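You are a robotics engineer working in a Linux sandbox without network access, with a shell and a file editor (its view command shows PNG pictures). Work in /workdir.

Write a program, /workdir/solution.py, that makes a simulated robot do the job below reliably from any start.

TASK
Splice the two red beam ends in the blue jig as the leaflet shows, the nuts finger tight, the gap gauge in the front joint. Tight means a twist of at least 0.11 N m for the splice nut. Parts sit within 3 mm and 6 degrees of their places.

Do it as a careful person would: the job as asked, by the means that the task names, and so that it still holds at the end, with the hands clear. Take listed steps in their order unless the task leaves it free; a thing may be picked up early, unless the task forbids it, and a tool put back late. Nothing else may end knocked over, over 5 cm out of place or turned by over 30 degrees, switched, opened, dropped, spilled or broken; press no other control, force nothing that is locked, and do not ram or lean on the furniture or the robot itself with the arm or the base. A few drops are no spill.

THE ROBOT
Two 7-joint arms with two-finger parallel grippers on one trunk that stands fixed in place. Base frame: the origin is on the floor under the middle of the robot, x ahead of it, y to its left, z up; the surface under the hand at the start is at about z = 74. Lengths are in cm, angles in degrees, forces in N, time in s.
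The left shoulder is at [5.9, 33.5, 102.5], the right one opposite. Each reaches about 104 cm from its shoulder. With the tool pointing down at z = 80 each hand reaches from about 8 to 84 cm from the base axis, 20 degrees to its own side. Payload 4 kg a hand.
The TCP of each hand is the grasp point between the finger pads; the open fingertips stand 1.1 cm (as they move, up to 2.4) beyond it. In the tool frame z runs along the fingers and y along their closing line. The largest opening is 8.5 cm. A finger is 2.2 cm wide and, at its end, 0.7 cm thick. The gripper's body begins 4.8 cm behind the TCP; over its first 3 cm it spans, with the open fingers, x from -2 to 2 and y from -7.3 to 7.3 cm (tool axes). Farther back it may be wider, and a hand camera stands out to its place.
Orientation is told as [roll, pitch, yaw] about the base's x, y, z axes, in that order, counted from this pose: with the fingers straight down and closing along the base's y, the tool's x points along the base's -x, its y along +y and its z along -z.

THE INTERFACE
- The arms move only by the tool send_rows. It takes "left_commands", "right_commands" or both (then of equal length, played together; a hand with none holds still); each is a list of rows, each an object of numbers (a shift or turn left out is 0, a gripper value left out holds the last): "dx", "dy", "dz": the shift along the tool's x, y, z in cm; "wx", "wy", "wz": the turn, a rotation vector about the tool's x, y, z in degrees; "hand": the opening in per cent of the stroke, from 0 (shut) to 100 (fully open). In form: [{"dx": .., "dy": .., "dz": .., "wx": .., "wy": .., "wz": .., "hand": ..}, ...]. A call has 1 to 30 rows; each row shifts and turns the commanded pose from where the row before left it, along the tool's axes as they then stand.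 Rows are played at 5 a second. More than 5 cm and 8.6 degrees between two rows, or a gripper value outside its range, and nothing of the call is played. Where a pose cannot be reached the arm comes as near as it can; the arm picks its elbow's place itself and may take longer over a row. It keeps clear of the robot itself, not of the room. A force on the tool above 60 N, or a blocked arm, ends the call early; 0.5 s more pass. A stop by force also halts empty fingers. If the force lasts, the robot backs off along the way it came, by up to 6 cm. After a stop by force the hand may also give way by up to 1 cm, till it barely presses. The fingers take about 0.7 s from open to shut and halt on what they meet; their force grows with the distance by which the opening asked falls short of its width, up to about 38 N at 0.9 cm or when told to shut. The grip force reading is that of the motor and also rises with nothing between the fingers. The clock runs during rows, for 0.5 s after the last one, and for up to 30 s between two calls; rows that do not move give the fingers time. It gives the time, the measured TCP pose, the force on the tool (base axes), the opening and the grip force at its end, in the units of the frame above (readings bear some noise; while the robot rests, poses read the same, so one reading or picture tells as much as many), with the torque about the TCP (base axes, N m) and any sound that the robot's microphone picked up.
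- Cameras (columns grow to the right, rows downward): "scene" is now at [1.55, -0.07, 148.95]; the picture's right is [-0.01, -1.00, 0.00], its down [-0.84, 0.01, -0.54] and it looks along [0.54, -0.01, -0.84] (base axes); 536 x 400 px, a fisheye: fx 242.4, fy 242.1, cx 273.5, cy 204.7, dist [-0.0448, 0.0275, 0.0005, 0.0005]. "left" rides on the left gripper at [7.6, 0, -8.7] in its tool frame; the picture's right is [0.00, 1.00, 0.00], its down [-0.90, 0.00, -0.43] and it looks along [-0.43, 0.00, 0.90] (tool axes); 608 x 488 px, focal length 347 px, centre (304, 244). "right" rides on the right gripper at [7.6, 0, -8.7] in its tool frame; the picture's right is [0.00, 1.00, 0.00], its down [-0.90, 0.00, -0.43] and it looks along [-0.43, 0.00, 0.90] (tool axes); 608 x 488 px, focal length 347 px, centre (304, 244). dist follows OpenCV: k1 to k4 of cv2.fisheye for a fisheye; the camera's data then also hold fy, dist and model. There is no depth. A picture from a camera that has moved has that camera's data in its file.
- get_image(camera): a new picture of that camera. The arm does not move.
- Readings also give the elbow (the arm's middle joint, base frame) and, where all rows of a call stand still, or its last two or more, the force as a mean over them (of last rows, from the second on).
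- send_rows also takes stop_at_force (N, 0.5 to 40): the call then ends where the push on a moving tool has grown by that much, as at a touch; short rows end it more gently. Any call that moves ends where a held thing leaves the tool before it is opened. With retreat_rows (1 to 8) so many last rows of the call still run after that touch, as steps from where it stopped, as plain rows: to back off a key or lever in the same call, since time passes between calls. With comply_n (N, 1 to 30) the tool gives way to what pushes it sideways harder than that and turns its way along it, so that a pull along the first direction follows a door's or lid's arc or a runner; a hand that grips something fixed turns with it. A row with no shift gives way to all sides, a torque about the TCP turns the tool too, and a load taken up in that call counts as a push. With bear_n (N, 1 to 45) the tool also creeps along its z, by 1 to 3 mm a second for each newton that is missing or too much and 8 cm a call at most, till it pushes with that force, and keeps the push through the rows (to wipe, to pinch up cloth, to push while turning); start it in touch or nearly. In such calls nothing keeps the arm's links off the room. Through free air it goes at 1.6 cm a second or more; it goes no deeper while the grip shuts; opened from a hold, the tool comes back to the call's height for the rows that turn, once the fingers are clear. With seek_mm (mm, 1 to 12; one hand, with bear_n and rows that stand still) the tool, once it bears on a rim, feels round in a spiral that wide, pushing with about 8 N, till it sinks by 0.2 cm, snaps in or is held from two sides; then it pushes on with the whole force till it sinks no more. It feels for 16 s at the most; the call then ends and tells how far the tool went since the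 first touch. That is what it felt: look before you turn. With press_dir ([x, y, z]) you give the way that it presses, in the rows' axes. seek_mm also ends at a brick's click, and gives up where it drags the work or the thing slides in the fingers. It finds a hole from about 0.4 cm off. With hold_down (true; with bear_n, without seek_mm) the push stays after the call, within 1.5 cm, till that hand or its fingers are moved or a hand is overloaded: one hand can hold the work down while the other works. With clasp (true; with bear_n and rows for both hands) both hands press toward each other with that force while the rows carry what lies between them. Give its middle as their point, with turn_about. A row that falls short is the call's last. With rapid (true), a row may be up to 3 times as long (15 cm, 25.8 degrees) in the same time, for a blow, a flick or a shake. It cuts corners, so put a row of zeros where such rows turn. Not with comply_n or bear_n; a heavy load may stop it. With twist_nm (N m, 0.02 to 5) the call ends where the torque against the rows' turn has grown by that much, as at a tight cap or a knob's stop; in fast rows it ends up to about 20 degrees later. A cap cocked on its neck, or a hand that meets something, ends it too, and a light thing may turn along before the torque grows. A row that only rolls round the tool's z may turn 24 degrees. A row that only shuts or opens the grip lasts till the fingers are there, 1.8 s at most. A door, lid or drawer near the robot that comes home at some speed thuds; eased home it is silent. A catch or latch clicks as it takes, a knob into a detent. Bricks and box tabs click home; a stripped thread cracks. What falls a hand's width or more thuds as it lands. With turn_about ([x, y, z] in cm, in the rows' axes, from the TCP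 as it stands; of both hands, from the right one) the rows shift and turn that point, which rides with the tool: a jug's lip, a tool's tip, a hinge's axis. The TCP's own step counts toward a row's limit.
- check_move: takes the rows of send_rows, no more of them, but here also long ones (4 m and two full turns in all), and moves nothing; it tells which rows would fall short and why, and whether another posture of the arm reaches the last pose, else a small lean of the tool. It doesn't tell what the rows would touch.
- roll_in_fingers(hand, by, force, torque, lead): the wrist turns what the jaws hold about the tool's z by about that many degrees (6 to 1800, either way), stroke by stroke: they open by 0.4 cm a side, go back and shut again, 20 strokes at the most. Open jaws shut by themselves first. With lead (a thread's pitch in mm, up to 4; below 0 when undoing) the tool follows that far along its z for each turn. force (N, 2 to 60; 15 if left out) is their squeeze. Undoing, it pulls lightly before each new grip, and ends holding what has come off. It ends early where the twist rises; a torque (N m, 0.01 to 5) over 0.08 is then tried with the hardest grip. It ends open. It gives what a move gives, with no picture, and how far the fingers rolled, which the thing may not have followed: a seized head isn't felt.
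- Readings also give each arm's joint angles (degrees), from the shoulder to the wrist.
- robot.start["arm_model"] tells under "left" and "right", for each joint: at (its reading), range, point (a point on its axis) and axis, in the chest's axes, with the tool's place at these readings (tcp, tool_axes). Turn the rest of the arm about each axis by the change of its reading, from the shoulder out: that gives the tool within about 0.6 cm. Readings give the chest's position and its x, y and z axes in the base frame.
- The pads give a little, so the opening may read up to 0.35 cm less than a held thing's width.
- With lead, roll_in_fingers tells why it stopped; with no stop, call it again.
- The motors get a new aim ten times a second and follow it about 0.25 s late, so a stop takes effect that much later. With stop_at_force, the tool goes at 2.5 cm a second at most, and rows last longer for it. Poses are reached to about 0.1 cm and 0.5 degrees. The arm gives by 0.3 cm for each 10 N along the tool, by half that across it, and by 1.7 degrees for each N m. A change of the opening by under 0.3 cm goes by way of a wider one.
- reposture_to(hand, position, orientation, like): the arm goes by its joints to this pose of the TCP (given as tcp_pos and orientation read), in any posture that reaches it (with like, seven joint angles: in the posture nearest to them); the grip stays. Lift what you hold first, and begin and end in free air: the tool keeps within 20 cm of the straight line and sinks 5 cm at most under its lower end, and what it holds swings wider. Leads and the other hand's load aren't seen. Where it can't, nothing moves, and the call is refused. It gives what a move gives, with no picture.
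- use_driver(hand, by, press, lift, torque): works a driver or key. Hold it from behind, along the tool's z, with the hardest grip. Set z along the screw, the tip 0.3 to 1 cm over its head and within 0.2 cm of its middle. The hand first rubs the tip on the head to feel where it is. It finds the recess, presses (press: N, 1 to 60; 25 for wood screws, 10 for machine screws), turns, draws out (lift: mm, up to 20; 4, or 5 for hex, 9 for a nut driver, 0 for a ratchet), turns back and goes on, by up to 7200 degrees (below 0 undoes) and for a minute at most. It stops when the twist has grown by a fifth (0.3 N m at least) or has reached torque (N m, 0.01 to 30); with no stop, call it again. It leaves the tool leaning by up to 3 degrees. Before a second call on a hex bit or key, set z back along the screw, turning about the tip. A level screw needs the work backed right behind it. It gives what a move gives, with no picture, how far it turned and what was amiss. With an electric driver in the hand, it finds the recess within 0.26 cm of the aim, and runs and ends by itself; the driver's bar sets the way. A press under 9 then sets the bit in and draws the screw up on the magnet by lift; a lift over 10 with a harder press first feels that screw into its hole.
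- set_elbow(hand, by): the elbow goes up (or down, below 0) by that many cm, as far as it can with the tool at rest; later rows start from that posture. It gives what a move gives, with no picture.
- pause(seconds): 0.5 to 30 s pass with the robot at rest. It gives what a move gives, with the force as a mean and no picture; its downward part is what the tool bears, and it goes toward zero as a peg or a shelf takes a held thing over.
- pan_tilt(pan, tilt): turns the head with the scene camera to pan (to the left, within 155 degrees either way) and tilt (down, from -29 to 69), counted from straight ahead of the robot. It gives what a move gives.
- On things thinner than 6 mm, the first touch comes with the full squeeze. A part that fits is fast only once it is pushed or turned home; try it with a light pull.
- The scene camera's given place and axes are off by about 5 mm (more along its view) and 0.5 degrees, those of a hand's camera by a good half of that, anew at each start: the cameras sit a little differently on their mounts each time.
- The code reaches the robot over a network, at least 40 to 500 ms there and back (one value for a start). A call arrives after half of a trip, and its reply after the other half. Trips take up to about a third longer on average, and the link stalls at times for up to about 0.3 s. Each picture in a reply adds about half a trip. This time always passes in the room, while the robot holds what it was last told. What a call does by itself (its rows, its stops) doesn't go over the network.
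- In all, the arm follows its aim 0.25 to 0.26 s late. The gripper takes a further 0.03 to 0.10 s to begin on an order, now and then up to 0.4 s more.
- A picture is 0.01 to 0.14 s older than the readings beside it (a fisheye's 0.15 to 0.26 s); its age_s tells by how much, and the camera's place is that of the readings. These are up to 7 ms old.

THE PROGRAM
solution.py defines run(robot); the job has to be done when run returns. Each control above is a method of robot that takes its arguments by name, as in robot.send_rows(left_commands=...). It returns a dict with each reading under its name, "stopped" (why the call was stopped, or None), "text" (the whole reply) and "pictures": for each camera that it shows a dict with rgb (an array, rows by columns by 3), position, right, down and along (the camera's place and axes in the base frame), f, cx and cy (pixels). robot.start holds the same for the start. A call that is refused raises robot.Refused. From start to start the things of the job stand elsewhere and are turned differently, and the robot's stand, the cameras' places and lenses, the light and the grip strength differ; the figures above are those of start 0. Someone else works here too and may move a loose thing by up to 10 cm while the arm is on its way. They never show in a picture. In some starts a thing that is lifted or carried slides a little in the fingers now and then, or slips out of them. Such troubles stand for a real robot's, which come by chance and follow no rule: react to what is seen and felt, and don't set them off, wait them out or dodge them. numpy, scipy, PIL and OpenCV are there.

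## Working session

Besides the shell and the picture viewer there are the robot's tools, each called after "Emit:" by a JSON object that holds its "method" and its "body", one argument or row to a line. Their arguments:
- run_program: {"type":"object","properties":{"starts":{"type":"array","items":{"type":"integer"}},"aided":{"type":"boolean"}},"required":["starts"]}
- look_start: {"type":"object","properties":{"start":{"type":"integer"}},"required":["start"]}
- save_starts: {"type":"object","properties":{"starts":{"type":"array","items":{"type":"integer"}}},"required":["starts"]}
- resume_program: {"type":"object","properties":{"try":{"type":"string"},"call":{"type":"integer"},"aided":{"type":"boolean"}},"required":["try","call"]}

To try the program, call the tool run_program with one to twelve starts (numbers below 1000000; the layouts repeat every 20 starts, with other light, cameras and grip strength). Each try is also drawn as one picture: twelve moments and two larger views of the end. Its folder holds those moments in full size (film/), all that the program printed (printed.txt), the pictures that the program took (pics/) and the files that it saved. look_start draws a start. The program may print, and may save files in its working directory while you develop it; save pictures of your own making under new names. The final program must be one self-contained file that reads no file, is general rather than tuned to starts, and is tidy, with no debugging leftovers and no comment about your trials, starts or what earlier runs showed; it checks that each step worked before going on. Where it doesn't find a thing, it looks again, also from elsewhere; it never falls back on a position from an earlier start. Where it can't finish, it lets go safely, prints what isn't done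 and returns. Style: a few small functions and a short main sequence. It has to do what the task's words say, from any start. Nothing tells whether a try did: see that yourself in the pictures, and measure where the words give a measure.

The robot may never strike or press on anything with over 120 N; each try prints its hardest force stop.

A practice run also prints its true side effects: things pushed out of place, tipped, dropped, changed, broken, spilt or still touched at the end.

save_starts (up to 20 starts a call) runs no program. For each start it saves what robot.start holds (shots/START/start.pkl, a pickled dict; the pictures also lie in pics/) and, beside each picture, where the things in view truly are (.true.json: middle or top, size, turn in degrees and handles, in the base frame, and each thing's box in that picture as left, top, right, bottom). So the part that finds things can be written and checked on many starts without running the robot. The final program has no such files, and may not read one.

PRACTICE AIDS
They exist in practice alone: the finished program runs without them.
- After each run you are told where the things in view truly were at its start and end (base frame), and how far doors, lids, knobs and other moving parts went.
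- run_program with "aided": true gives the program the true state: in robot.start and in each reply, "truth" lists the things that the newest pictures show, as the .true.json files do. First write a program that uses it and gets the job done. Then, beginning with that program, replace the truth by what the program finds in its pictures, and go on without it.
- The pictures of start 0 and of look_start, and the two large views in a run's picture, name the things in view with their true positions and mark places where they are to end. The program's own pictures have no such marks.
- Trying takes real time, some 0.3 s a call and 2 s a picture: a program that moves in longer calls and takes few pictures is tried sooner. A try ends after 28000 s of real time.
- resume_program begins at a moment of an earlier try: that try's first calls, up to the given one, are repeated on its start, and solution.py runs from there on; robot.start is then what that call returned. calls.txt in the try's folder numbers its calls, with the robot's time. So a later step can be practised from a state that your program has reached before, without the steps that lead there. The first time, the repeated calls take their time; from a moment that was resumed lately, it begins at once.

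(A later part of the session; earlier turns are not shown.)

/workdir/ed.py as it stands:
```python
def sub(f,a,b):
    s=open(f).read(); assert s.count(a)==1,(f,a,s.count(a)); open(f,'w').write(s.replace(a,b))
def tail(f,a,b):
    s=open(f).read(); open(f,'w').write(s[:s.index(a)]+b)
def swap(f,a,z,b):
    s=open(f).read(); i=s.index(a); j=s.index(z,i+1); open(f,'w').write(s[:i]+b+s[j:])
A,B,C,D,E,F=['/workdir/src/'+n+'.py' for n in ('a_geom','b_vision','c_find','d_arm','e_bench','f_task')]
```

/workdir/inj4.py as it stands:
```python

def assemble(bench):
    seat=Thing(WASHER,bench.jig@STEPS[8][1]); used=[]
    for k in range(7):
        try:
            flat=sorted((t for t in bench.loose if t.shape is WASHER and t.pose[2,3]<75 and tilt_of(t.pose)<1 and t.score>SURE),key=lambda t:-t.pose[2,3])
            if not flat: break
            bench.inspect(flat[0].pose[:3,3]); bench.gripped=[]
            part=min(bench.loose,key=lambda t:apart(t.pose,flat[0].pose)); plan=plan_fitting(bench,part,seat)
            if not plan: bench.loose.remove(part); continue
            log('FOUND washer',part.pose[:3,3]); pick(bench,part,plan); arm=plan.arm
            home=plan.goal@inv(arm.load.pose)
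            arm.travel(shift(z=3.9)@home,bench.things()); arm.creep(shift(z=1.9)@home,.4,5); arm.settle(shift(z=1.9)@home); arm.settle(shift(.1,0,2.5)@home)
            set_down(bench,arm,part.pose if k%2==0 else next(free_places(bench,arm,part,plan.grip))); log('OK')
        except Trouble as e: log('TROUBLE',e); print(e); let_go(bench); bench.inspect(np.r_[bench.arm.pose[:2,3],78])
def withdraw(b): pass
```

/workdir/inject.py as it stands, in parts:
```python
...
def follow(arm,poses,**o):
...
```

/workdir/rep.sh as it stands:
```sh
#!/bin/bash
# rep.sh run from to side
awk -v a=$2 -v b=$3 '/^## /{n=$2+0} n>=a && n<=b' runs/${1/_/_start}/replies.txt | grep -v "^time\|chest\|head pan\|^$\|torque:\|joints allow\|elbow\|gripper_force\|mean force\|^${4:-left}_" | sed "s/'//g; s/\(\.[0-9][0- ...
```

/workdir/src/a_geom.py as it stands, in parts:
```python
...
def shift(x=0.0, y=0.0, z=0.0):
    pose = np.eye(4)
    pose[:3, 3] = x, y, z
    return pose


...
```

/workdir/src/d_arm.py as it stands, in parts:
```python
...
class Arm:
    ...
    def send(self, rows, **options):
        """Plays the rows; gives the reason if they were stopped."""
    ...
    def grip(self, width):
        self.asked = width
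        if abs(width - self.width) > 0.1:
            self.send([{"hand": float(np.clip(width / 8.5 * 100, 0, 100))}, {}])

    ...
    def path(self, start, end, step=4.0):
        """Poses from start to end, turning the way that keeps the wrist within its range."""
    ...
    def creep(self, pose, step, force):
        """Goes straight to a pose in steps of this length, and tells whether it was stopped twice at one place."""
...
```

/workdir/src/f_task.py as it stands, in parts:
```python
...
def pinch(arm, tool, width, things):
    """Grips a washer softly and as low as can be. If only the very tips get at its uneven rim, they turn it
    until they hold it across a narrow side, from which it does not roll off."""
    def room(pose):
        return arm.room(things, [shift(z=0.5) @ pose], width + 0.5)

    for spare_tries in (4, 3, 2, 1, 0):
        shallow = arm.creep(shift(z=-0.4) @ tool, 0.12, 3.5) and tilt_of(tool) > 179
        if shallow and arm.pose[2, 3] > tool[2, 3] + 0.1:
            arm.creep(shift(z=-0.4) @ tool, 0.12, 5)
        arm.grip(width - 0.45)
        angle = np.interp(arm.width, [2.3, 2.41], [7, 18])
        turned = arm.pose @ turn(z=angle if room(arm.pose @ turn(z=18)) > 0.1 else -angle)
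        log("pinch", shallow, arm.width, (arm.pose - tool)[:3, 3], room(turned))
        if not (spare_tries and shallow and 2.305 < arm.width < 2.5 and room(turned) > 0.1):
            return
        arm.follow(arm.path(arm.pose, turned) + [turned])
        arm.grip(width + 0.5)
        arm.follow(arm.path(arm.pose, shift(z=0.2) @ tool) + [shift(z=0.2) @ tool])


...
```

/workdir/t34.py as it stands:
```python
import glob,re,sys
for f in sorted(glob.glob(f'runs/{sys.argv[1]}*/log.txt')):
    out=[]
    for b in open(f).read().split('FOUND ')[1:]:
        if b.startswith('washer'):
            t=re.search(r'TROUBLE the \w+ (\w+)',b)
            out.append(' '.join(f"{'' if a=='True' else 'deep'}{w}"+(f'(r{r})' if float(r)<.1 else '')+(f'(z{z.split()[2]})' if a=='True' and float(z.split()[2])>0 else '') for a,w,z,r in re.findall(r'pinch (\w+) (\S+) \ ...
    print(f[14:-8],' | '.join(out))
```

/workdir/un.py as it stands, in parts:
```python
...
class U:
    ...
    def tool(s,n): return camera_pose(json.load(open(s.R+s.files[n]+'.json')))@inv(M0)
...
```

```bash
cd /workdir && cat src/a_geom.py src/b_vision.py
```

```text
"""Beam splice: find every part by fitting its edges in the hand cameras, then stack the parts by touch.

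Lengths are in cm, angles in degrees; poses are 4 x 4 matrices in the base frame.
"""
from collections import Counter, namedtuple
from contextlib import suppress
from itertools import product

import cv2
import numpy as np
from scipy import ndimage
from scipy.spatial.transform import Rotation

TABLE = 74.0
HOLES = (7.05, 2.45, -2.45, -7.05)  # along the jig
THREAD = 1.05  # how far a nut runs down its bolt
PITCH = 1.75  # mm
TWIST = 0.16  # N m: finger tight, with a margin


# ---------------------------------------------------------------- poses

def shift(x=0.0, y=0.0, z=0.0):
    pose = np.eye(4)
    pose[:3, 3] = x, y, z
    return pose


def turn(x=0.0, y=0.0, z=0.0):
    pose = np.eye(4)
    pose[:3, :3] = cv2.Rodrigues(np.radians([x, y, z]))[0]
    return pose


def rotvec(pose):
    return Rotation.from_matrix(pose[:3, :3]).as_rotvec(degrees=True)


def moved(pose, points):
    return points @ pose[:3, :3].T + pose[:3, 3]


def placed(pose, position):
    pose = pose.copy()
    pose[:3, 3] = position
    return pose


def yaw_of(pose):
    return np.degrees(np.arctan2(-pose[0, 1], pose[1, 1]))


def tilt_of(pose):
    return np.degrees(np.arccos(np.clip(pose[2, 2], -1, 1)))


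def wrap(angle, period=360.0):
    return (angle + period / 2) % period - period / 2


def unit(vectors):
    return vectors / (norm(vectors, axis=-1, keepdims=True) + 1e-9)


def apart(a, b):
    return norm(a[:2, 3] - b[:2, 3])


def raised(places, height):
    return np.insert(places, 2, height, axis=-1)


def grid(*axes):
    return np.stack(np.meshgrid(*axes, indexing="ij"), -1).reshape(-1, len(axes))


inv, norm = np.linalg.inv, np.linalg.norm
DOWN = turn(y=180)


# ---------------------------------------------------------------- shapes

class Prism:
    """A convex outline drawn up from z = low to z = high."""

    def __init__(self, outline, low, high):
        self.outline, self.low, self.high = np.array(outline, float), low, high
        self.sides = np.roll(self.outline, -1, 0) - self.outline
        self.normals = unit(self.sides[:, ::-1] * [1, -1])
        self.offsets = (self.normals * self.outline).sum(1)
        self.middle = self.outline.mean(0)
        self.radius = norm(self.outline[0] - self.middle) if len(outline) > 8 else None

    def distance(self, points):
        x, y, z = points[..., 0], points[..., 1], points[..., 2]
        if self.radius:
            walls = [np.hypot(x - self.middle[0], y - self.middle[1]) - self.radius]
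        else:
            walls = [x * n[0] + y * n[1] - d for n, d in zip(self.normals, self.offsets)]
        return np.maximum.reduce(walls + [self.low - z, z - self.high])

    def edges(self, step):
        """Rows of point, direction and radius; a radius marks the outline of a round wall."""
        def spread(length):
            count = max(1, round(length / step))
            return (np.arange(count) + 0.5) / count
        heights = self.low + (self.high - self.low) * spread(self.high - self.low)
        rows = [[*(corner + t * side), z, *unit(side), 0, 0] for corner, side in zip(self.outline, self.sides)
                for t in spread(norm(side)) for z in (self.low, self.high)]
        if self.radius:
            return rows + [[*self.middle, z, 0, 0, 1, r] for z in heights for r in (self.radius, -self.radius)]
        return rows + [[*corner, z, 0, 0, 1, 0] for corner in self.outline for z in heights]


def box(length, width, low, high, x=0.0, y=0.0):
    return Prism(np.array([[1, 1], [-1, 1], [-1, -1], [1, -1]]) * [length / 2, width / 2] + [x, y], low, high)


def disc(width, low, high, x=0.0, y=0.0, corners=20):
    angles = np.arange(corners) * 2 * np.pi / corners
    radius = width / 2 / np.cos(np.pi / corners)
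    return Prism(radius * np.c_[np.cos(angles), np.sin(angles)] + [x, y], low, high)


def hexagon(width, low, high, x=0.0, y=0.0):
    return disc(width, low, high, x, y, 6)


def screw(width, low, x, y):
    return disc(width, low, low + 0.2, x, y, 12), disc(0.68 * width, low + 0.2, low + 0.42 * width, x, y, 9)


class Shape:
    """Prisms with holes; period is the turn about z after which the shape looks the same."""

    def __init__(self, name, solids, holes=(), period=360, step=0.3):
        self.name, self.solids, self.holes, self.period, self.step = name, solids, holes, period, step
        rows = [row for prism in solids for row in prism.edges(step)]
        rows += [row for prism in holes for row in prism.edges(0.3) if not row[5]]
        rows = np.array(rows)
        self.points, self.directions, self.radii = rows[:, :3], rows[:, 3:6], rows[:, 6:]
        self.size = norm(self.points, axis=1).max()
        self.small = self.size < 3

    def distance(self, points):
        inside = np.minimum.reduce([prism.distance(points) for prism in self.solids])
        return np.maximum.reduce([inside] + [-prism.distance(points) for prism in self.holes])

    def foot(self, pose):
        """How far the lowest point lies under the middle."""
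        return -(self.points @ pose[2, :3]).min()

    def hides(self, points, eye):
        reach = np.geomspace(0.08, min(1.5 * self.size, 7), 12)[:, None, None]
        return (self.distance(points + reach * unit(eye - points)) < -0.012).any(0)

    def seen_from(self, eye):
        """The points and directions of the edges that an eye sees, all in the shape's own frame."""
        points = self.points + self.radii * unit(np.cross(self.directions, eye - self.points))
        seen = ~self.hides(points, eye)
        return points[seen], self.directions[seen]


BOLT = Shape("bolt", [hexagon(1.88, -1.88, -1.13), disc(1.08, -1.13, 1.88)], period=60)
NUT = Shape("nut", [hexagon(1.88, -0.5, 0.5)], [disc(1.26, -0.5, 0.5)], 60)
WASHER = Shape("washer", [disc(2.4, -0.12, 0.12, corners=28)], [disc(1.35, -0.12, 0.12)], 15)
PLATE = Shape("cover plate", [box(5, 18.4, -0.3, 0.3)], [disc(1.35, -0.3, 0.3, y=y) for y in HOLES], 180, 0.6)
BEAM = Shape("beam end", [box(0.55, 9, -2.75, 2.75, x) for x in (4.725, -4.725)] + [box(9.4, 9, -0.2, 0.2)],
             [disc(1.35, -0.2, 0.2, y=y) for y in (2.3, -2.3)], 180, 0.6)
GAUGE = Shape("gap gauge", [box(1.7, 3.2, -1.4, 1.4)], [box(0.66, 3.2, -1.4, 0)], 180)
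JIG = Shape("jig", [box(13.95, 24.95, 0, 0.95), box(4.35, 18.95, 0.95, 2.9)]
            + [part for x, y in grid([5.7, -5.7], [11.2, -11.2]) for part in screw(1.5, 1, x, y)],
            [hexagon(2.05, 2.25, 2.9, y=y) for y in HOLES], 180, 0.8)
BOARD = Shape("board", [box(19, 23, 0, 0.8), *screw(1.05, 0.8, 8.7, 10.7), *screw(1.05, 0.8, -8.7, -10.7)]
              + [box(2.5, 1.5, 0.8, 1.6, -6.2, y) for y in (7.5, 2.5, -2.5, -7.5)], step=0.8)
RACK = Shape("rack", [box(15, 14.4, 0, 0.6), box(14, 1.6, 0.6, 2, y=4.65), box(14, 1.6, 0.6, 2, y=-4.65),
                      *screw(1.05, 0.6, 0, 0)], period=180, step=0.8)
LEAFLET = Shape("leaflet", [box(30, 45, -6, 0, x=15)], step=3)

# The ways in which a part may lie, in steps of its heading.
RESTS = {
    BOLT: [turn(z=a) for a in range(0, 60, 12)] + [turn(z=a) @ shift(y=-0.6) @ turn(x=97) for a in range(0, 360, 8)],
    NUT: [turn(z=a) for a in range(0, 60, 12)] + [turn(z=a) @ turn(x=34) for a in range(0, 360, 18)]
    + [turn(z=a) @ turn(x=90) for a in range(0, 180, 15)],
    WASHER: [turn()] + [turn(z=a) @ turn(x=27) for a in range(0, 360, 30)],
    GAUGE: [turn(z=a) @ rest for rest in (turn(), turn(y=90), turn(x=90)) for a in range(0, 360, 10)][18:],
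    PLATE: [turn(z=a) @ shift(y=y) for y in HOLES for a in range(0, 180, 4)],
    BEAM: [turn(z=a) for a in range(0, 180, 5)],
    BOARD: [turn(z=a) for a in range(-24, 25, 3)],
    RACK: [turn(z=a) for a in range(-24, 25, 3)],
}
ASKEW = [turn(z=a) @ turn(x=b) @ turn(y=c)
         for a, b, c in grid(range(0, 180, 6), [*range(-40, 41, 10), 90], range(0, 180, 15))]


# ---------------------------------------------------------------- the hand's own shape

def finger_reach(width):
    """How far the fingertips stand beyond the TCP at an opening."""
    return float(np.interp(width, [0, 1.3, 2.45, 3.2, 4.1, 5.05, 6, 7.2, 8.5],
                           [2.4, 2.43, 2.4, 2.33, 2.23, 2.09, 1.88, 1.56, 1.09]))


def finger_points(width, side):
    """Points on the skin of one finger and its links, in the tool frame."""
    ups = np.array([0, 0.4, 0.8, 1.2, 1.6, 2.2, 2.9, 3.6, 4.4, 5.4, 6.5])
    thick = np.interp(ups, [0, 0.4, 2.9, 3.6, 4.4, 6.5], [0.72, 1.3, 1.35, 1.5, 2.7, 3.3])
    half = np.interp(ups, [3.6, 4.4, 6.5], [1.1, 1.5, 2.0])
    return np.array([[x * h, side * (width / 2 + y * t), finger_reach(width) - up]
                     for up, t, h in zip(ups, thick, half) for x, y in grid([-1, -0.5, 0, 0.5, 1], [0, 0.5, 1])])


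# The gripper's body, the wrist and the camera, as the middles of balls.
BALL = 0.8
HAND_BODY = np.vstack([
    grid([-1.5, 0, 1.5], np.linspace(-6.8, 6.8, 10), [-5.3, -7.8]),
    np.vstack([raised(disc(8.2, 0, 0, corners=14).outline, z) for z in (-9, -10.6, -12.2, -14, -16, -19, -24, -31)]),
    grid([8], [-4.2, -2.1, 0, 2.1, 4.2], [-13, -18]),
    grid([-5.6], [-1, 1], [-8, -10, -12]),
    moved(shift(7.6, 0, -8.7) @ turn(y=-25.5), grid([-1.8, 0, 1.8], [-1.8, 0, 1.8], [0, -1.5, -3])),
])


# ---------------------------------------------------------------- pictures

def lookup(image, pixels, order=cv2.INTER_LINEAR):
    return cv2.remap(image, pixels.astype(np.float32), None, order)


def camera_pose(picture):
    return np.vstack([np.column_stack([picture[key] for key in ("right", "down", "along", "position")]), [0, 0, 0, 1]])


class View:
    """A picture of a hand camera, with its edges worked out and the fingers masked."""

    def __init__(self, picture, arm):
        self.rgb, self.focus = picture["rgb"], picture["f"]
        self.centre = np.array([picture["cx"], picture["cy"]]) - 0.5
        self.tool, self.pose = arm.pose, arm.pose @ arm.mount
        free = np.ones(self.rgb.shape[:2], np.float32)
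        free[-40:] = 0
        for side in (1, -1):
            for section in np.lib.stride_tricks.sliding_window_view(finger_points(arm.width, side), (30, 3))[::15, 0]:
                cv2.fillConvexPoly(free, cv2.convexHull(self.project(moved(arm.pose, section)).astype(np.int32)), 0)
        self.free = cv2.erode(free, np.ones((9, 9)), borderValue=0)
        smooth = cv2.GaussianBlur(np.sqrt(self.rgb.astype(np.float32) + 8) * 20, (0, 0), 0.8)
        self.gx, self.gy = cv2.Scharr(smooth, -1, 1, 0) / 32, cv2.Scharr(smooth, -1, 0, 1) / 32
        doubled = np.dstack([(self.gx ** 2 - self.gy ** 2).sum(2), (2 * self.gx * self.gy).sum(2)])
        power = norm(doubled, axis=2)
        floor = max(10 * np.median(power[self.free > 0]), 14)
        self.lines = doubled * (self.free / (power + floor + 0.7 * cv2.GaussianBlur(power, (0, 0), 1.5)))[..., None]
        self.blurs = {0: self.lines}

    def project(self, points):
        local = (points - self.pose[:3, 3]) @ self.pose[:3, :3]
        return self.centre + self.focus * local[..., :2] / np.maximum(local[..., 2:], 0.1)

    def shows(self, points):
        return lookup(self.free, self.project(points).reshape(1, -1, 2))[0] > 0.99

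    def field(self, blur):
        """Edge directions as doubled angles, so that dark-to-bright equals bright-to-dark."""
        if blur not in self.blurs:
            self.blurs[blur] = cv2.GaussianBlur(self.lines, (0, 0), blur)
        return self.blurs[blur]

    def overlook(self, things):
        """Masks the edges of known things, so that they are not taken for something else."""
        for thing in things:
            if thing.shape is LEAFLET:
                continue
            points, normals = self.outline(thing.shape, thing.pose)
            if thing.shape is BOARD:
                bare = abs(points).max(1) > 8.4
                points, normals = points[bare], normals[bare]
            points = moved(thing.pose, points)
            half = 0.55 * thing.shape.step * self.focus / norm(points - self.pose[:3, 3], axis=1, keepdims=True)
            middles, along = self.project(points), half * normals[:, ::-1] * [1, -1]
            strokes = np.stack([middles - along, middles + along], 1)
            cv2.polylines(self.free, strokes.round().astype(np.int32), False, 0, 3)
        self.lines *= self.free[..., None]
        self.blurs = {0: self.lines}
        return self

    def outline(self, shape, pose, others=()):
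        """The shape's visible edge points in its own frame, with their normals in the picture."""
        eye = self.pose[:3, 3]
        points, directions = shape.seen_from(moved(inv(pose), eye))
        for other in others:
            seen = ~other.shape.hides(moved(inv(other.pose) @ pose, points), moved(inv(other.pose), eye))
            points, directions = points[seen], directions[seen]
        along = self.project(moved(pose, points + 0.01 * directions)) - self.project(moved(pose, points))
        long = norm(along, axis=1) > 0.003 * self.focus / norm(eye - pose[:3, 3])
        return points[long], unit(along[long])[:, ::-1] * [1, -1]

    def nearest_edges(self, shape, pose, reach, others=()):
        """Edge points of the shape, the picture's edges within reach pixels of them, and the normals."""
        points, normals = self.outline(shape, pose, others)
        if not len(points):
            return points, normals, normals
        pixels, steps = self.project(moved(pose, points)), np.arange(-reach - 0.5, reach + 0.6, 0.5)
        across = pixels[:, None] + steps[:, None] * normals[:, None]
        gx, gy = lookup(self.gx, across, cv2.INTER_CUBIC), lookup(self.gy, across, cv2.INTER_CUBIC)
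        slope = norm(gx * normals[:, None, :1] + gy * normals[:, None, 1:], axis=2)
        aligned = (slope ** 2 > 0.75 * (gx ** 2 + gy ** 2).sum(2))[:, 1:-1]
        before, at, after = slope[:, :-2], slope[:, 1:-1], slope[:, 2:]
        crest = aligned & (at >= before) & (at > after) & (at > 2.5)
        merit = crest * at / (at + 10) * np.exp(-(steps[1:-1] / reach) ** 2)
        offsets = steps[1:-1] + 0.25 * (before - after) / np.minimum(before - 2 * at + after, -1e-6)
        found = pixels + np.take_along_axis(offsets, merit.argmax(1)[:, None], 1) * normals
        good = (merit.max(1) > 0) & self.shows(moved(pose, points))
        return points[good], found[good], normals[good]


# ---------------------------------------------------------------- fitting shapes to pictures

class Thing:
    """A shape at a pose. The score is the share of its edges that were seen, or 1 if it stays where it is."""

    def __init__(self, shape, pose, score=1.0):
        self.shape, self.pose, self.score = shape, pose, score

    def distance(self, points):
        return self.shape.distance(moved(inv(self.pose), points))


def agreement(shape, pose, views, offsets=np.zeros((1, 3)), blur=0, others=()):
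    """For each offset of the pose, the share of the shape's edges that the pictures show."""
    total, weight, thin = 0.0, 0.0, len(shape.points) // 110 + 1 if blur else 1
    for view in views:
        points, normals = view.outline(shape, pose, others)
        if len(points):
            pixels = view.project(moved(pose, points[::thin]) + offsets[:, None])
            nx, ny = normals[::thin].T
            field = lookup(view.field(blur), pixels)
            total = total + field[..., 0] @ (nx * nx - ny * ny) + field[..., 1] @ (2 * nx * ny)
            weight = weight + lookup(view.free, pixels).sum(1)
    return total / np.maximum(weight, 0.25 * len(views) * len(shape.points) / thin + 1) + np.zeros(len(offsets))


def solve(errors, count, scale, stiffness):
    """A few robust Gauss-Newton steps from zero; stiffness holds back what the errors leave open."""
    start = errors(np.zeros(count))
    slopes = np.column_stack([(errors(step) - start) / 1e-3 for step in np.eye(count) * 1e-3])
    change = np.zeros(count)
    for _ in range(5):
        weighted = slopes.T / (1 + ((start + slopes @ change) / scale) ** 2)
        change = -np.linalg.solve(weighted @ slopes + np.diag(stiffness), weighted @ start)
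    return change


def nudged(pose, change):
    return placed(turn(*change[3:6]) @ pose, pose[:3, 3] + change[:3])


def misfit(views, pose, edges):
    return np.concatenate([((view.project(moved(pose, points)) - found) * normals).sum(1)
                           for view, (points, found, normals) in zip(views, edges)])


FREE = np.array([20, 20, 20, 0.03, 0.03, 0.03])
LEVEL = np.array([20, 20, 1e12, 1e12, 1e12, 0.03])
PINCHED = np.array([100, 2e4, 100, 3, 0.1, 0.1])


def fit(shape, pose, views, stiffness=FREE, reaches=(5, 4, 3, 2, 2), others=()):
    """The pose drawn onto the pictures' edges."""
    for reach in reaches:
        edges = [view.nearest_edges(shape, pose, reach, others) for view in views]
        pose = nudged(pose, solve(lambda c: misfit(views, nudged(pose, c), edges), 6, reach / 4, stiffness))
    return Thing(shape, pose, float(agreement(shape, pose, views, others=others)[0]))


def search(shape, poses, views, offsets, blur, keep=1, others=()):
    """The best few of the poses, each at the best of the offsets."""
    found = []
    for pose in poses:
        scores = agreement(shape, pose, views, offsets, blur, others)
        found.append((scores.max(), shift(*offsets[scores.argmax()]) @ pose))
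    return [pose for _, pose in sorted(found, key=lambda item: -item[0])[:keep]]


def around(reach, step, heights=(0,)):
    steps = np.arange(-reach, reach + step / 2, step)
    return grid(steps, steps, heights)


def best(things):
    return max(things, key=lambda thing: thing.score, default=None)


def fit_mount(views, mount, jig):
    """The camera's true seat on the hand and the jig's pose, from pictures taken from all sides."""
    def seat(change):
        for view in views:
            view.pose = view.tool @ nudged(mount, change)
        return nudged(mount, change)

    def errors(change):
        seat(change[6:])
        return misfit(views, nudged(jig, change), edges)

    edges = []
    for view in views:
        own = search(JIG, [jig @ turn(z=yaw) for yaw in (-1.5, 0, 1.5)], [view], around(1.5, 0.15), 1.5)[0]
        edges.append(view.nearest_edges(JIG, fit(JIG, own, [view], FREE * 300).pose, 2))
    for reach in (4, 3, 2, 2, 2):
        change = solve(errors, 12, 3 if reach == 4 else reach / 5, np.r_[LEVEL, FREE])
        jig, mount = nudged(jig, change), seat(change[6:])
        edges = [view.nearest_edges(JIG, jig, reach) for view in views]
    return mount, Thing(JIG, jig, float(agreement(JIG, jig, views)[0]))
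```

```bash
cd /workdir && cat src/c_find.py; cat build.py; python t34.py 024
```

```text
# ---------------------------------------------------------------- finding things on the table

CELL = 0.4
SURE, LIKELY = 0.38, 0.3
FASTENERS = (BOLT, NUT, WASHER)
COUNTS = {BOLT: 4, NUT: 4, WASHER: 4, PLATE: 2, BEAM: 2, GAUGE: 1, BOARD: 1, RACK: 1}


def clearance(things, points):
    """The least distance of the points from the table and the things."""
    near = [(thing, points[norm(points - thing.pose[:3, 3], axis=1) < thing.shape.size + 4]) for thing in things]
    return min([points[:, 2].min() - TABLE] + [thing.distance(some).min() for thing, some in near if len(some)])


def floors(shape, things, spot):
    """The heights on which a shape may lie at and around a spot."""
    if shape in (BOARD, RACK):
        return np.array([TABLE])
    heights = TABLE + np.arange(0, 7, 0.05)
    columns = (around(0.9 if shape.small else 5.4, 0.9, heights - 0.025) + [*spot[:2], 0]).reshape(-1, len(heights), 3)
    near = [thing for thing in things if thing.shape is not LEAFLET and thing.distance(spot) < 9]
    solid = np.any([columns[..., 2] < TABLE] + [thing.distance(columns) < 0 for thing in near], axis=0)
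    return np.union1d((solid * heights).max(1), [TABLE, TABLE + 2] if shape is PLATE else [])


def screens(things, spot):
    """The large things that may hide a part of what lies at a spot."""
    return [thing for thing in things if thing.shape in (PLATE, BEAM) and norm(thing.pose[:3, 3] - spot) < 13]


def nearest_views(views, spot, count):
    seeing = [view for view in views if view.shows(around(1, 1) + spot).mean() > 0.3]
    return sorted(seeing, key=lambda view: norm(view.pose[:3, 3] - spot))[:count]


def refit(thing, views, known):
    """The thing fitted to the pictures; one that seems to lie level on what is known does so exactly."""
    shape, others = thing.shape, screens(known, thing.pose[:3, 3])
    free = fit(shape, thing.pose, views, others=others)
    if free.pose[2, 2] < 0 and shape not in (BOLT, GAUGE):
        free.pose = free.pose @ turn(x=180)
    spot, tilt = free.pose[:3, 3], tilt_of(free.pose)
    rise = min(floors(shape, known, spot) + shape.foot(turn()) - spot[2], key=abs)
    if tilt < 22 and abs(rise) < 0.5:
        level = fit(shape, shift(*spot) @ shift(z=rise) @ turn(z=yaw_of(free.pose)), views, LEVEL, (3, 2, 2), others)
        if level.score > free.score - 0.04 or tilt * shape.size < 8:
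            return Thing(shape, level.pose, max(level.score, free.score) + 0.02)
    if shape is BOLT and tilt > 60 and all(other.distance(spot) > 2.5 for other in others):
        free.score += 0.05  # its dull flanks hardly show
    return free


def guesses(shape, spot, reach, views, known):
    """The most promising resting poses near a spot; the faint edges of a bolt are also sought unblurred."""
    def tried(step, blur, keep):
        return search(shape, poses, views, around(reach, step, heights), blur, keep, others)

    poses = [shift(spot[0], spot[1], TABLE + shape.foot(rest)) @ rest for rest in RESTS[shape]]
    heights, others = floors(shape, known, spot) - TABLE, screens(known, spot)
    found = tried(0.2, 1.3, 3) if shape.small else tried(0.5, 3, 3)
    if shape is BOLT:
        sharp = [nudged(pose, [0, 0, 0, 0, 0, angle]) for pose in tried(0.14, 0.6, 6) for angle in range(-8, 9, 4)]
        found += search(shape, sharp, views, around(0.16, 0.08), 0.6, 1, others)
    return found


def identify(shapes, spot, reach, views, known):
    """The one of the shapes that fits the pictures best within reach of a spot, resting on what is known."""
    found = [refit(Thing(shape, pose), views, known)
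             for shape in shapes for pose in guesses(shape, spot, reach, views, known)]
    return best(thing for thing in found if not thing.shape.small
                or abs(clearance(known, moved(thing.pose, thing.shape.points))) < 0.28)


def identify_askew(shapes, spot, reach, views, known):
    """The large part that fits the pictures best within reach of a spot, however it has fallen."""
    found = []
    for shape in shapes:
        poses = [shift(spot[0], spot[1], TABLE + shape.foot(rest)) @ rest for rest in ASKEW]
        for pose in search(shape, poses, views, around(reach, 0.8, range(7)), 5, 24):
            found.append(fit(shape, pose, views, FREE, (12, 10, 8, 6, 5, 4, 3), screens(known, spot)))
    return refit(best(found), views, known)


def commonest(rgb):
    """The colour of the table: the middle one of the duller and darker colours."""
    colours = rgb[rgb.sum(2) > 30].astype(float)
    vivid = np.ptp(colours, axis=1)
    return np.median(colours[vivid <= np.median(vivid)], axis=0)


def colour_masks(rgb):
    """Which places show which material; the table's grey is 1."""
    red, green, blue = np.moveaxis(rgb, 2, 0)
    return {JIG: (blue > 1.6 * red) & (blue > 0.6),
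            BEAM: (red > 1.5 * green) & (green < 1.5 * blue) & (red > 0.4),
            GAUGE: (green > 2 * blue) & (red < 1.5 * green) & (green > 0.7),
            BOARD: (red > 1.33 * blue) & (red < 1.5 * green) & (green < 2 * blue) & (red > 0.5),
            LEAFLET: np.minimum(red, blue) > 1.35}


def area(pose, xs, ys):
    """The middles of small square cells that cover a rectangle around a pose."""
    return np.dstack(np.meshgrid(np.arange(*xs, CELL), np.arange(*ys, CELL), indexing="ij")) + pose[:2, 3]


def mosaic(views, points, value=lambda view: view.rgb):
    """What the pictures hold at the points; the nearest cameras count most."""
    total, weights = 0.0, 1e-9
    for view in views:
        pixels, nearness = view.project(points), 30 / norm(points - view.pose[:3, 3], axis=2)
        weight = (lookup(view.free, pixels) * nearness ** 10)[..., None]
        total, weights = total + weight * np.atleast_3d(lookup(value(view), pixels)), weights + weight
    return total / weights


def peaks(values, cells, width, least):
    """The spots where the values, averaged over a width, are greatest; the strongest first."""
    values = ndimage.gaussian_filter(values.astype(float), width / CELL / 3.5, mode="constant")
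    tops = (values == ndimage.maximum_filter(values, 5)) & (values > least)
    return cells[tops][np.argsort(-values[tops])]


def clutter(view):
    """High where edges of all directions come together, as at a small part or a hole."""
    return cv2.GaussianBlur(norm(view.lines, axis=2), (0, 0), 7) - norm(view.field(7), axis=2)


def spot_jig(picture):
    """The rough pose of the jig, as the largest patch of blue that the head camera sees on the table."""
    cells = area(shift(), (25, 95), (-50, 50))
    local = moved(inv(camera_pose(picture)), raised(cells, TABLE + 1))
    lens = np.array([[picture["f"], 0, picture["cx"]], [0, picture["fy"], picture["cy"]], [0, 0, 1]])
    pixels = cv2.fisheye.distortPoints(local[..., :2] / local[..., 2:], lens, np.array(picture["dist"], float))
    rgb = lookup(picture["rgb"], pixels)
    blue = colour_masks(rgb / commonest(rgb))[JIG]
    points = largest_patch(ndimage.binary_opening(ndimage.binary_fill_holes(blue), iterations=3), cells)
    if len(points) * CELL ** 2 < 200:
        return None
    middle, sides, yaw = cv2.minAreaRect(points.astype(np.float32))
    return shift(*middle, TABLE) @ turn(z=wrap(yaw + 90 * (sides[0] > sides[1]), 180))


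def largest_patch(mask, cells):
    labels = ndimage.label(mask)[0]
    return cells[labels == np.bincount(labels.ravel(), minlength=2)[1:].argmax() + 1]


def materials(views, points):
    rgb = mosaic(views, points)
    return colour_masks(rgb / commonest(rgb))


def find_leaflet(views, jig):
    """The leaflet that leans behind the jig, by the line on which it stands."""
    cells = area(jig, (-20, 32), (-50, 50))
    rgb = mosaic(views, raised(cells, TABLE + 0.3))
    white = colour_masks(rgb / commonest(rgb))[LEAFLET] & (cells[..., 0] > jig[0, 3] + 7)
    points, feet = largest_patch(ndimage.binary_closing(white), cells), []
    if len(points) * CELL ** 2 < 100:
        return []
    for yaw in np.arange(-35, 35, 0.5):
        local = points @ turn(z=yaw)[:2, :2]
        feet.append((local[local[:, 0] < np.percentile(local[:, 0], 0.2) + 1], yaw))
    foot, yaw = max(feet, key=lambda item: len(item[0]))
    pose = turn(z=yaw) @ shift(*np.median(foot, axis=0) - [0.6, 0], TABLE) @ turn(y=-63)
    sheet = area(shift(), (1, 14), (-35, 35))
    paper = colour_masks(mosaic(views, moved(pose, raised(sheet, 0))) / commonest(rgb))[LEAFLET]
    across = largest_patch(paper, sheet)[:, 1]
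    return [Thing(LEAFLET, pose @ shift(y=(across.min() + across.max()) / 2))]


def behind(leaflet, spot):
    _, across, out = moved(inv(leaflet.pose), spot)
    return out < 0.5 and abs(across) < 22 - 0.3 * out


def overlap(a, b):
    return (norm(a.pose[:3, 3] - b.pose[:3, 3]) < 1.3 and a.shape.small and b.shape.small
            or b.distance(moved(a.pose, 0.8 * a.shape.points)).min() < -0.03)


def blocks(thing, seat):
    """Whether a thing lies under a seat or close beside it."""
    shadow = raised(moved(thing.pose, thing.shape.points)[:, :2], seat.pose[2, 3])
    return seat.distance(shadow).min() < (1.5 if thing.shape.small or seat.shape.small else 0.5)


def gather(finder, shapes, spots, reach, views, known, least, most):
    """What lies at the spots, each thing once; the search ends when there are enough sure ones."""
    found = []
    for spot in spots:
        spot = np.r_[spot, TABLE + 1.5]
        taken = any(thing.distance(np.r_[spot[:2], thing.pose[2, 3]]) < 0.7
                    for thing in found + known if SURE < thing.score < 1)
        near = nearest_views(views, spot, 3)
        if taken or not near or any(behind(thing, spot) for thing in known if thing.shape is LEAFLET):
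            continue
        thing = finder(shapes, spot, reach, near, known)
        rivals = [other for other in found + known
                  if thing and (other.score < 1 or other.shape is thing.shape) and overlap(thing, other)]
        if thing and thing.score > max([least] + [1 if other in known else other.score for other in rivals]):
            found = [other for other in found if other not in rivals] + [thing]
        if sum(thing.score > SURE + 0.1 for thing in found) >= most:
            break
    return sorted(found, key=lambda thing: -thing.score)


def find_things(views, cells, known, doubted):
    """The things on the cells that the known ones lack; of a doubted shape, one more is looked for."""
    things = list(known)
    masks = materials(views, raised(cells, TABLE + 2))

    def missing(shape):
        return max(COUNTS[shape] - sum(thing.shape is shape and thing.score > SURE for thing in things),
                   shape is doubted and shape in FASTENERS)

    def cluttered(height, width=1.6, least=0.09):
        for view in views:
            view.overlook(things)
        return peaks(mosaic(views, raised(cells, TABLE + height), clutter)[..., 0], cells, width, least)

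    def between_plates():
        plates = [thing.pose[:2, 3] for thing in things if thing.shape is PLATE]
        return [(a + b) / 2 for a, b in zip(plates, plates[1:])]

    for finder, shape, spots, reach, least in (
            (identify, BOARD, lambda: peaks(masks[BOARD], cells, 22, 0.35)[:2], 2.5, 0.25),
            (identify, BEAM, lambda: peaks(masks[BEAM], cells, 10, 0.4), 2.5, SURE),
            (identify_askew, BEAM, lambda: peaks(masks[BEAM], cells, 10, 0.4), 3.2, SURE),
            (identify, GAUGE, lambda: peaks(masks[GAUGE], cells, 3, 0.3), 1.4, LIKELY),
            (identify, PLATE, lambda: sorted(cluttered(2.3), key=lambda spot: -spot[1]), 1, 0.45),
            (identify_askew, PLATE, lambda: cluttered(2.3, 14, 0.01)[:2], 5.6, SURE),
            (identify, RACK, between_plates, 3, 0.25)):
        if missing(shape):
            found = gather(finder, [shape], spots(), reach, views, things, least, missing(shape))[:missing(shape)]
            things += [Thing(shape, thing.pose) if shape in (BOARD, RACK) else thing for thing in found]
    for least in (SURE, 0.2):
        shapes = [shape for shape in FASTENERS if missing(shape)]
        if shapes:
            things += gather(identify, shapes, cluttered(1.3), 1.4, views, things, least, sum(map(missing, shapes)))
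    return things[len(known):]
import sys,glob,ast,re
src=''.join(open(f).read() for f in sorted(glob.glob('/workdir/src/*.py')))
if sys.argv[1]!='final':
    rest=[a for a in sys.argv[2:] if not a.endswith('.py')]
    src+=open('/workdir/dev.py').read()+f'\nLAST={int(sys.argv[1])}\nRESUME={tuple(rest)!r}\n'
    src+=''.join(open(a).read() for a in sys.argv[2:] if a.endswith('.py'))
else:
    drop=set()
    for n in ast.walk(ast.parse(src)):
        if isinstance(n,ast.Expr) and isinstance(n.value,ast.Call) and getattr(n.value.func,'id','') in ('log','keep','save'): drop|=set(range(n.lineno,n.end_lineno+1))
    src=''.join(l for i,l in enumerate(src.splitlines(True),1) if i not in drop)
compile(src,'s','exec'); open('/workdir/solution.py','w').write(src); print(src.count('\n'),'lines')
21 2.40 2.27 | 2.37 2.43 2.32 2.39 2.34 | 2.29(z0.01) | deep2.32 | 2.39 2.27 | 2.27(z0.01) SLIPPED | 2.30
30 2.26 | 2.26 | 2.31(z0.02) 2.28(r0.08) | 2.26 | 2.36(z0.02) 2.28 | 2.36(z0.02) 2.26 | 2.30
34 2.38 2.27 | deep2.41 SLIPPED | 2.29 | 1.72(z0.24) MISSED | 2.36 2.40(z0.03) 2.28 | 2.27 | 2.29 SLIPPED
61 2.38 2.27 | 2.38 2.36(z0.04) 2.34 2.36(z0.01) 2.35(z0.01) SLIPPED | 2.30 | 2.28 | 2.28 | deep2.26 | 2.27
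68 2.40 2.29 | 2.31(z0.01) 2.29(z0.07) SLIPPED | 2.34(z0.01) 2.27 SLIPPED | 2.37(z0.02) 2.26 | 2.41 2.30 | 2.42(z0.01) 2.27 | 2.30
75 2.29 | deep2.27 | 2.43 2.26 | 2.28 | 1.98(z0.22) MISSED | 2.28 | 2.31 1.94(z0.22) MISSED
```

```bash
cd /workdir && cp -r src old/src_before_bear && python - <<'E'
from ed import *
sub(F,'''        if shallow and arm.pose[2, 3] > tool[2, 3] + 0.1:
            arm.creep(shift(z=-0.4) @ tool, 0.12, 5)
        arm.grip(width - 0.45)
''','''        if shallow:
            arm.send([{"dz": 0.15}])
        arm.grip(width - 0.45)
''')
E
python build.py 99 inj4.py; grep -n "gripped" runs/024_start68/log.txt | head -20
```

```text
1412 lines
8:[119 196s] gripped 2.29 [-0.9, -0.5, 3.1]
17:[159 267s] gripped 2.29 [-0.7, 0.3, 3.1]
23:[199 340s] gripped 2.27 [1.4, -0.8, 2.7]
30:[240 412s] gripped 2.26 [1.0, -0.3, 2.1]
39:[280 474s] gripped 2.30 [1.0, 0.5, 2.7]
48:[319 534s] gripped 2.27 [0.0, 1.3, 2.2]
56:[355 588s] gripped 2.30 [0.2, -0.3, 3.0]
```

```bash
cd /workdir && grep -h -o "^.*commanded pose.*$" runs/024_start75/replies.txt | sed 's/[0-9.]\+/N/g' | sort | uniq -c | sort -rn | head; ./rep.sh 024_68 108 122
```

```text
     27 stopped in row N (right hand): the force on the tool changed by as much as was asked; the commanded pose now lies on the row's line, as far along as the tool got

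108 send_rows {commands: (2, {hand: 43.52})} tcp_pos: [49.15, -28.25, 82.19] orientation: [-0.1, -0.3, -71.1] contact_force: [-0.6, 0.9, 0.0] gripper_width: 3.68 joint angles: [1.6, 34.2, -6.9, 106.5, 6.6, 39.7, 96.5] 
109 send_rows {commands: (10, ), stop_at_force: 5} tcp_pos: [49.08, -28.32, 77.84] orientation: [0.0, 0.1, -70.7] contact_force: [-1.2, 0.4, -0.5] gripper_width: 3.68 joint angles: [1.3, 39.2, -6.7, 108.3, 7.6, 33.0, 96.4] 
110 send_rows {commands: (2, )} tcp_pos: [49.08, -28.21, 77.86] orientation: [0.0, 0.1, -70.7] contact_force: [0.7, -0.1, 1.1] gripper_width: 3.68 joint angles: [1.5, 39.2, -6.7, 108.3, 7.6, 33.0, 96.2] 
111 send_rows {commands: (10, ), stop_at_force: 3.5} tcp_pos: [49.11, -28.22, 77.08] orientation: [0.0, 0.1, -70.6] contact_force: [-0.6, 0.0, -0.1] gripper_width: 3.68 joint angles: [1.6, 40.2, -6.6, 108.4, 7.9, 31.9, 96.0] stopped in row 8 (right hand): the force on the tool changed by as much as was asked; the commanded pose 
112 send_rows {commands: (4, ), stop_at_force: 3.5} tcp_pos: [49.08, -28.21, 77.08] orientation: [0.0, 0.1, -70.7] contact_force: [0.2, 0.5, -0.2] gripper_width: 3.68 joint angles: [1.6, 40.1, -6.6, 108.5, 7.9, 31.9, 96.0] stopped in row 4 (right hand): the force on the tool changed by as much as was asked; the commanded pose no
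113 send_rows {commands: (2, {hand: 22.94})} tcp_pos: [49.1, -28.18, 77.22] orientation: [0.0, 0.1, -70.7] contact_force: [-0.1, -0.8, 3.2] gripper_width: 2.4 joint angles: [1.6, 40.0, -6.6, 108.4, 7.9, 32.0, 96.0] 
114 send_rows {commands: (4, )} tcp_pos: [49.14, -28.23, 77.23] orientation: [0.2, 0.0, -87.7] contact_force: [1.2, -0.7, 5.2] gripper_width: 2.4 joint angles: [4.6, 39.6, -2.3, 108.7, 2.9, 31.6, 83.6] 
115 send_rows {commands: (2, {hand: 34.11})} tcp_pos: [49.12, -28.28, 77.24] orientation: [0.1, 0.0, -87.6] contact_force: [-0.7, 0.1, 0.3] gripper_width: 2.84 joint angles: [4.4, 39.7, -2.4, 108.6, 2.8, 31.7, 83.7] 
116 send_rows {commands: (4, )} tcp_pos: [49.13, -28.24, 77.23] orientation: [0.2, 0.0, -70.9] contact_force: [0.4, 1.1, 0.4] gripper_width: 2.84 joint angles: [1.2, 40.0, -7.1, 108.5, 8.6, 31.9, 95.1] 
117 send_rows {commands: (5, ), stop_at_force: 3.5} tcp_pos: [49.17, -28.23, 77.19] orientation: [0.1, 0.0, -70.4] contact_force: [0.0, -0.6, 0.9] gripper_width: 2.84 joint angles: [1.1, 40.1, -7.2, 108.5, 8.8, 31.8, 95.4] stopped in row 3 (right hand): the force on the tool changed by as much as was asked; the commanded pose no
118 send_rows {commands: (5, ), stop_at_force: 3.5} tcp_pos: [49.08, -28.22, 77.18] orientation: [-0.3, 0.2, -70.4] contact_force: [0.2, 0.1, 0.1] gripper_width: 2.84 joint angles: [1.0, 40.2, -7.4, 108.2, 8.7, 32.4, 95.5] stopped in row 4 (right hand): the force on the tool changed by as much as was asked; the commanded pose no
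119 send_rows {commands: (2, {hand: 22.94})} tcp_pos: [49.11, -28.21, 77.21] orientation: [-0.2, 0.1, -70.4] contact_force: [-0.9, -0.5, 3.1] gripper_width: 2.29 joint angles: [1.1, 40.1, -7.4, 108.2, 8.7, 32.4, 95.4] 
120 send_rows {commands: (11, ), stop_at_force: 20} tcp_pos: [49.14, -28.19, 82.16] orientation: [-0.2, 0.1, -70.4] contact_force: [-1.2, -0.1, 0.2] gripper_width: 2.29 joint angles: [-0.1, 34.5, -9.1, 106.3, 7.9, 40.0, 96.1] 
121 send_rows {commands: (15, )} tcp_pos: [50.02, 7.17, 84.88] orientation: [-0.3, -0.1, -45.1] contact_force: [-0.8, -0.3, -0.2] gripper_width: 2.29 joint angles: [35.0, 50.1, -15.1, 67.6, 12.9, 64.1, 84.3] 
122 send_rows {commands: (6, ), stop_at_force: 5} tcp_pos: [49.97, 6.98, 82.95] orientation: [0.1, 0.3, -44.6] contact_force: [0.1, 0.6, 0.3] gripper_width: 2.29 joint angles: [34.5, 51.1, -15.3, 69.7, 13.3, 60.8, 84.6] 
```

```bash
cd /workdir && python - <<'E'
from ed import *
sub(F,'''arm.follow(arm.path(arm.pose, shift(z=0.2) @ tool) + [shift(z=0.2) @ tool])''','''arm.follow(arm.path(arm.pose, shift(z=0.35) @ tool) + [shift(z=0.35) @ tool])''')
E
python build.py 99 inj4.py
```

```text
1412 lines
```

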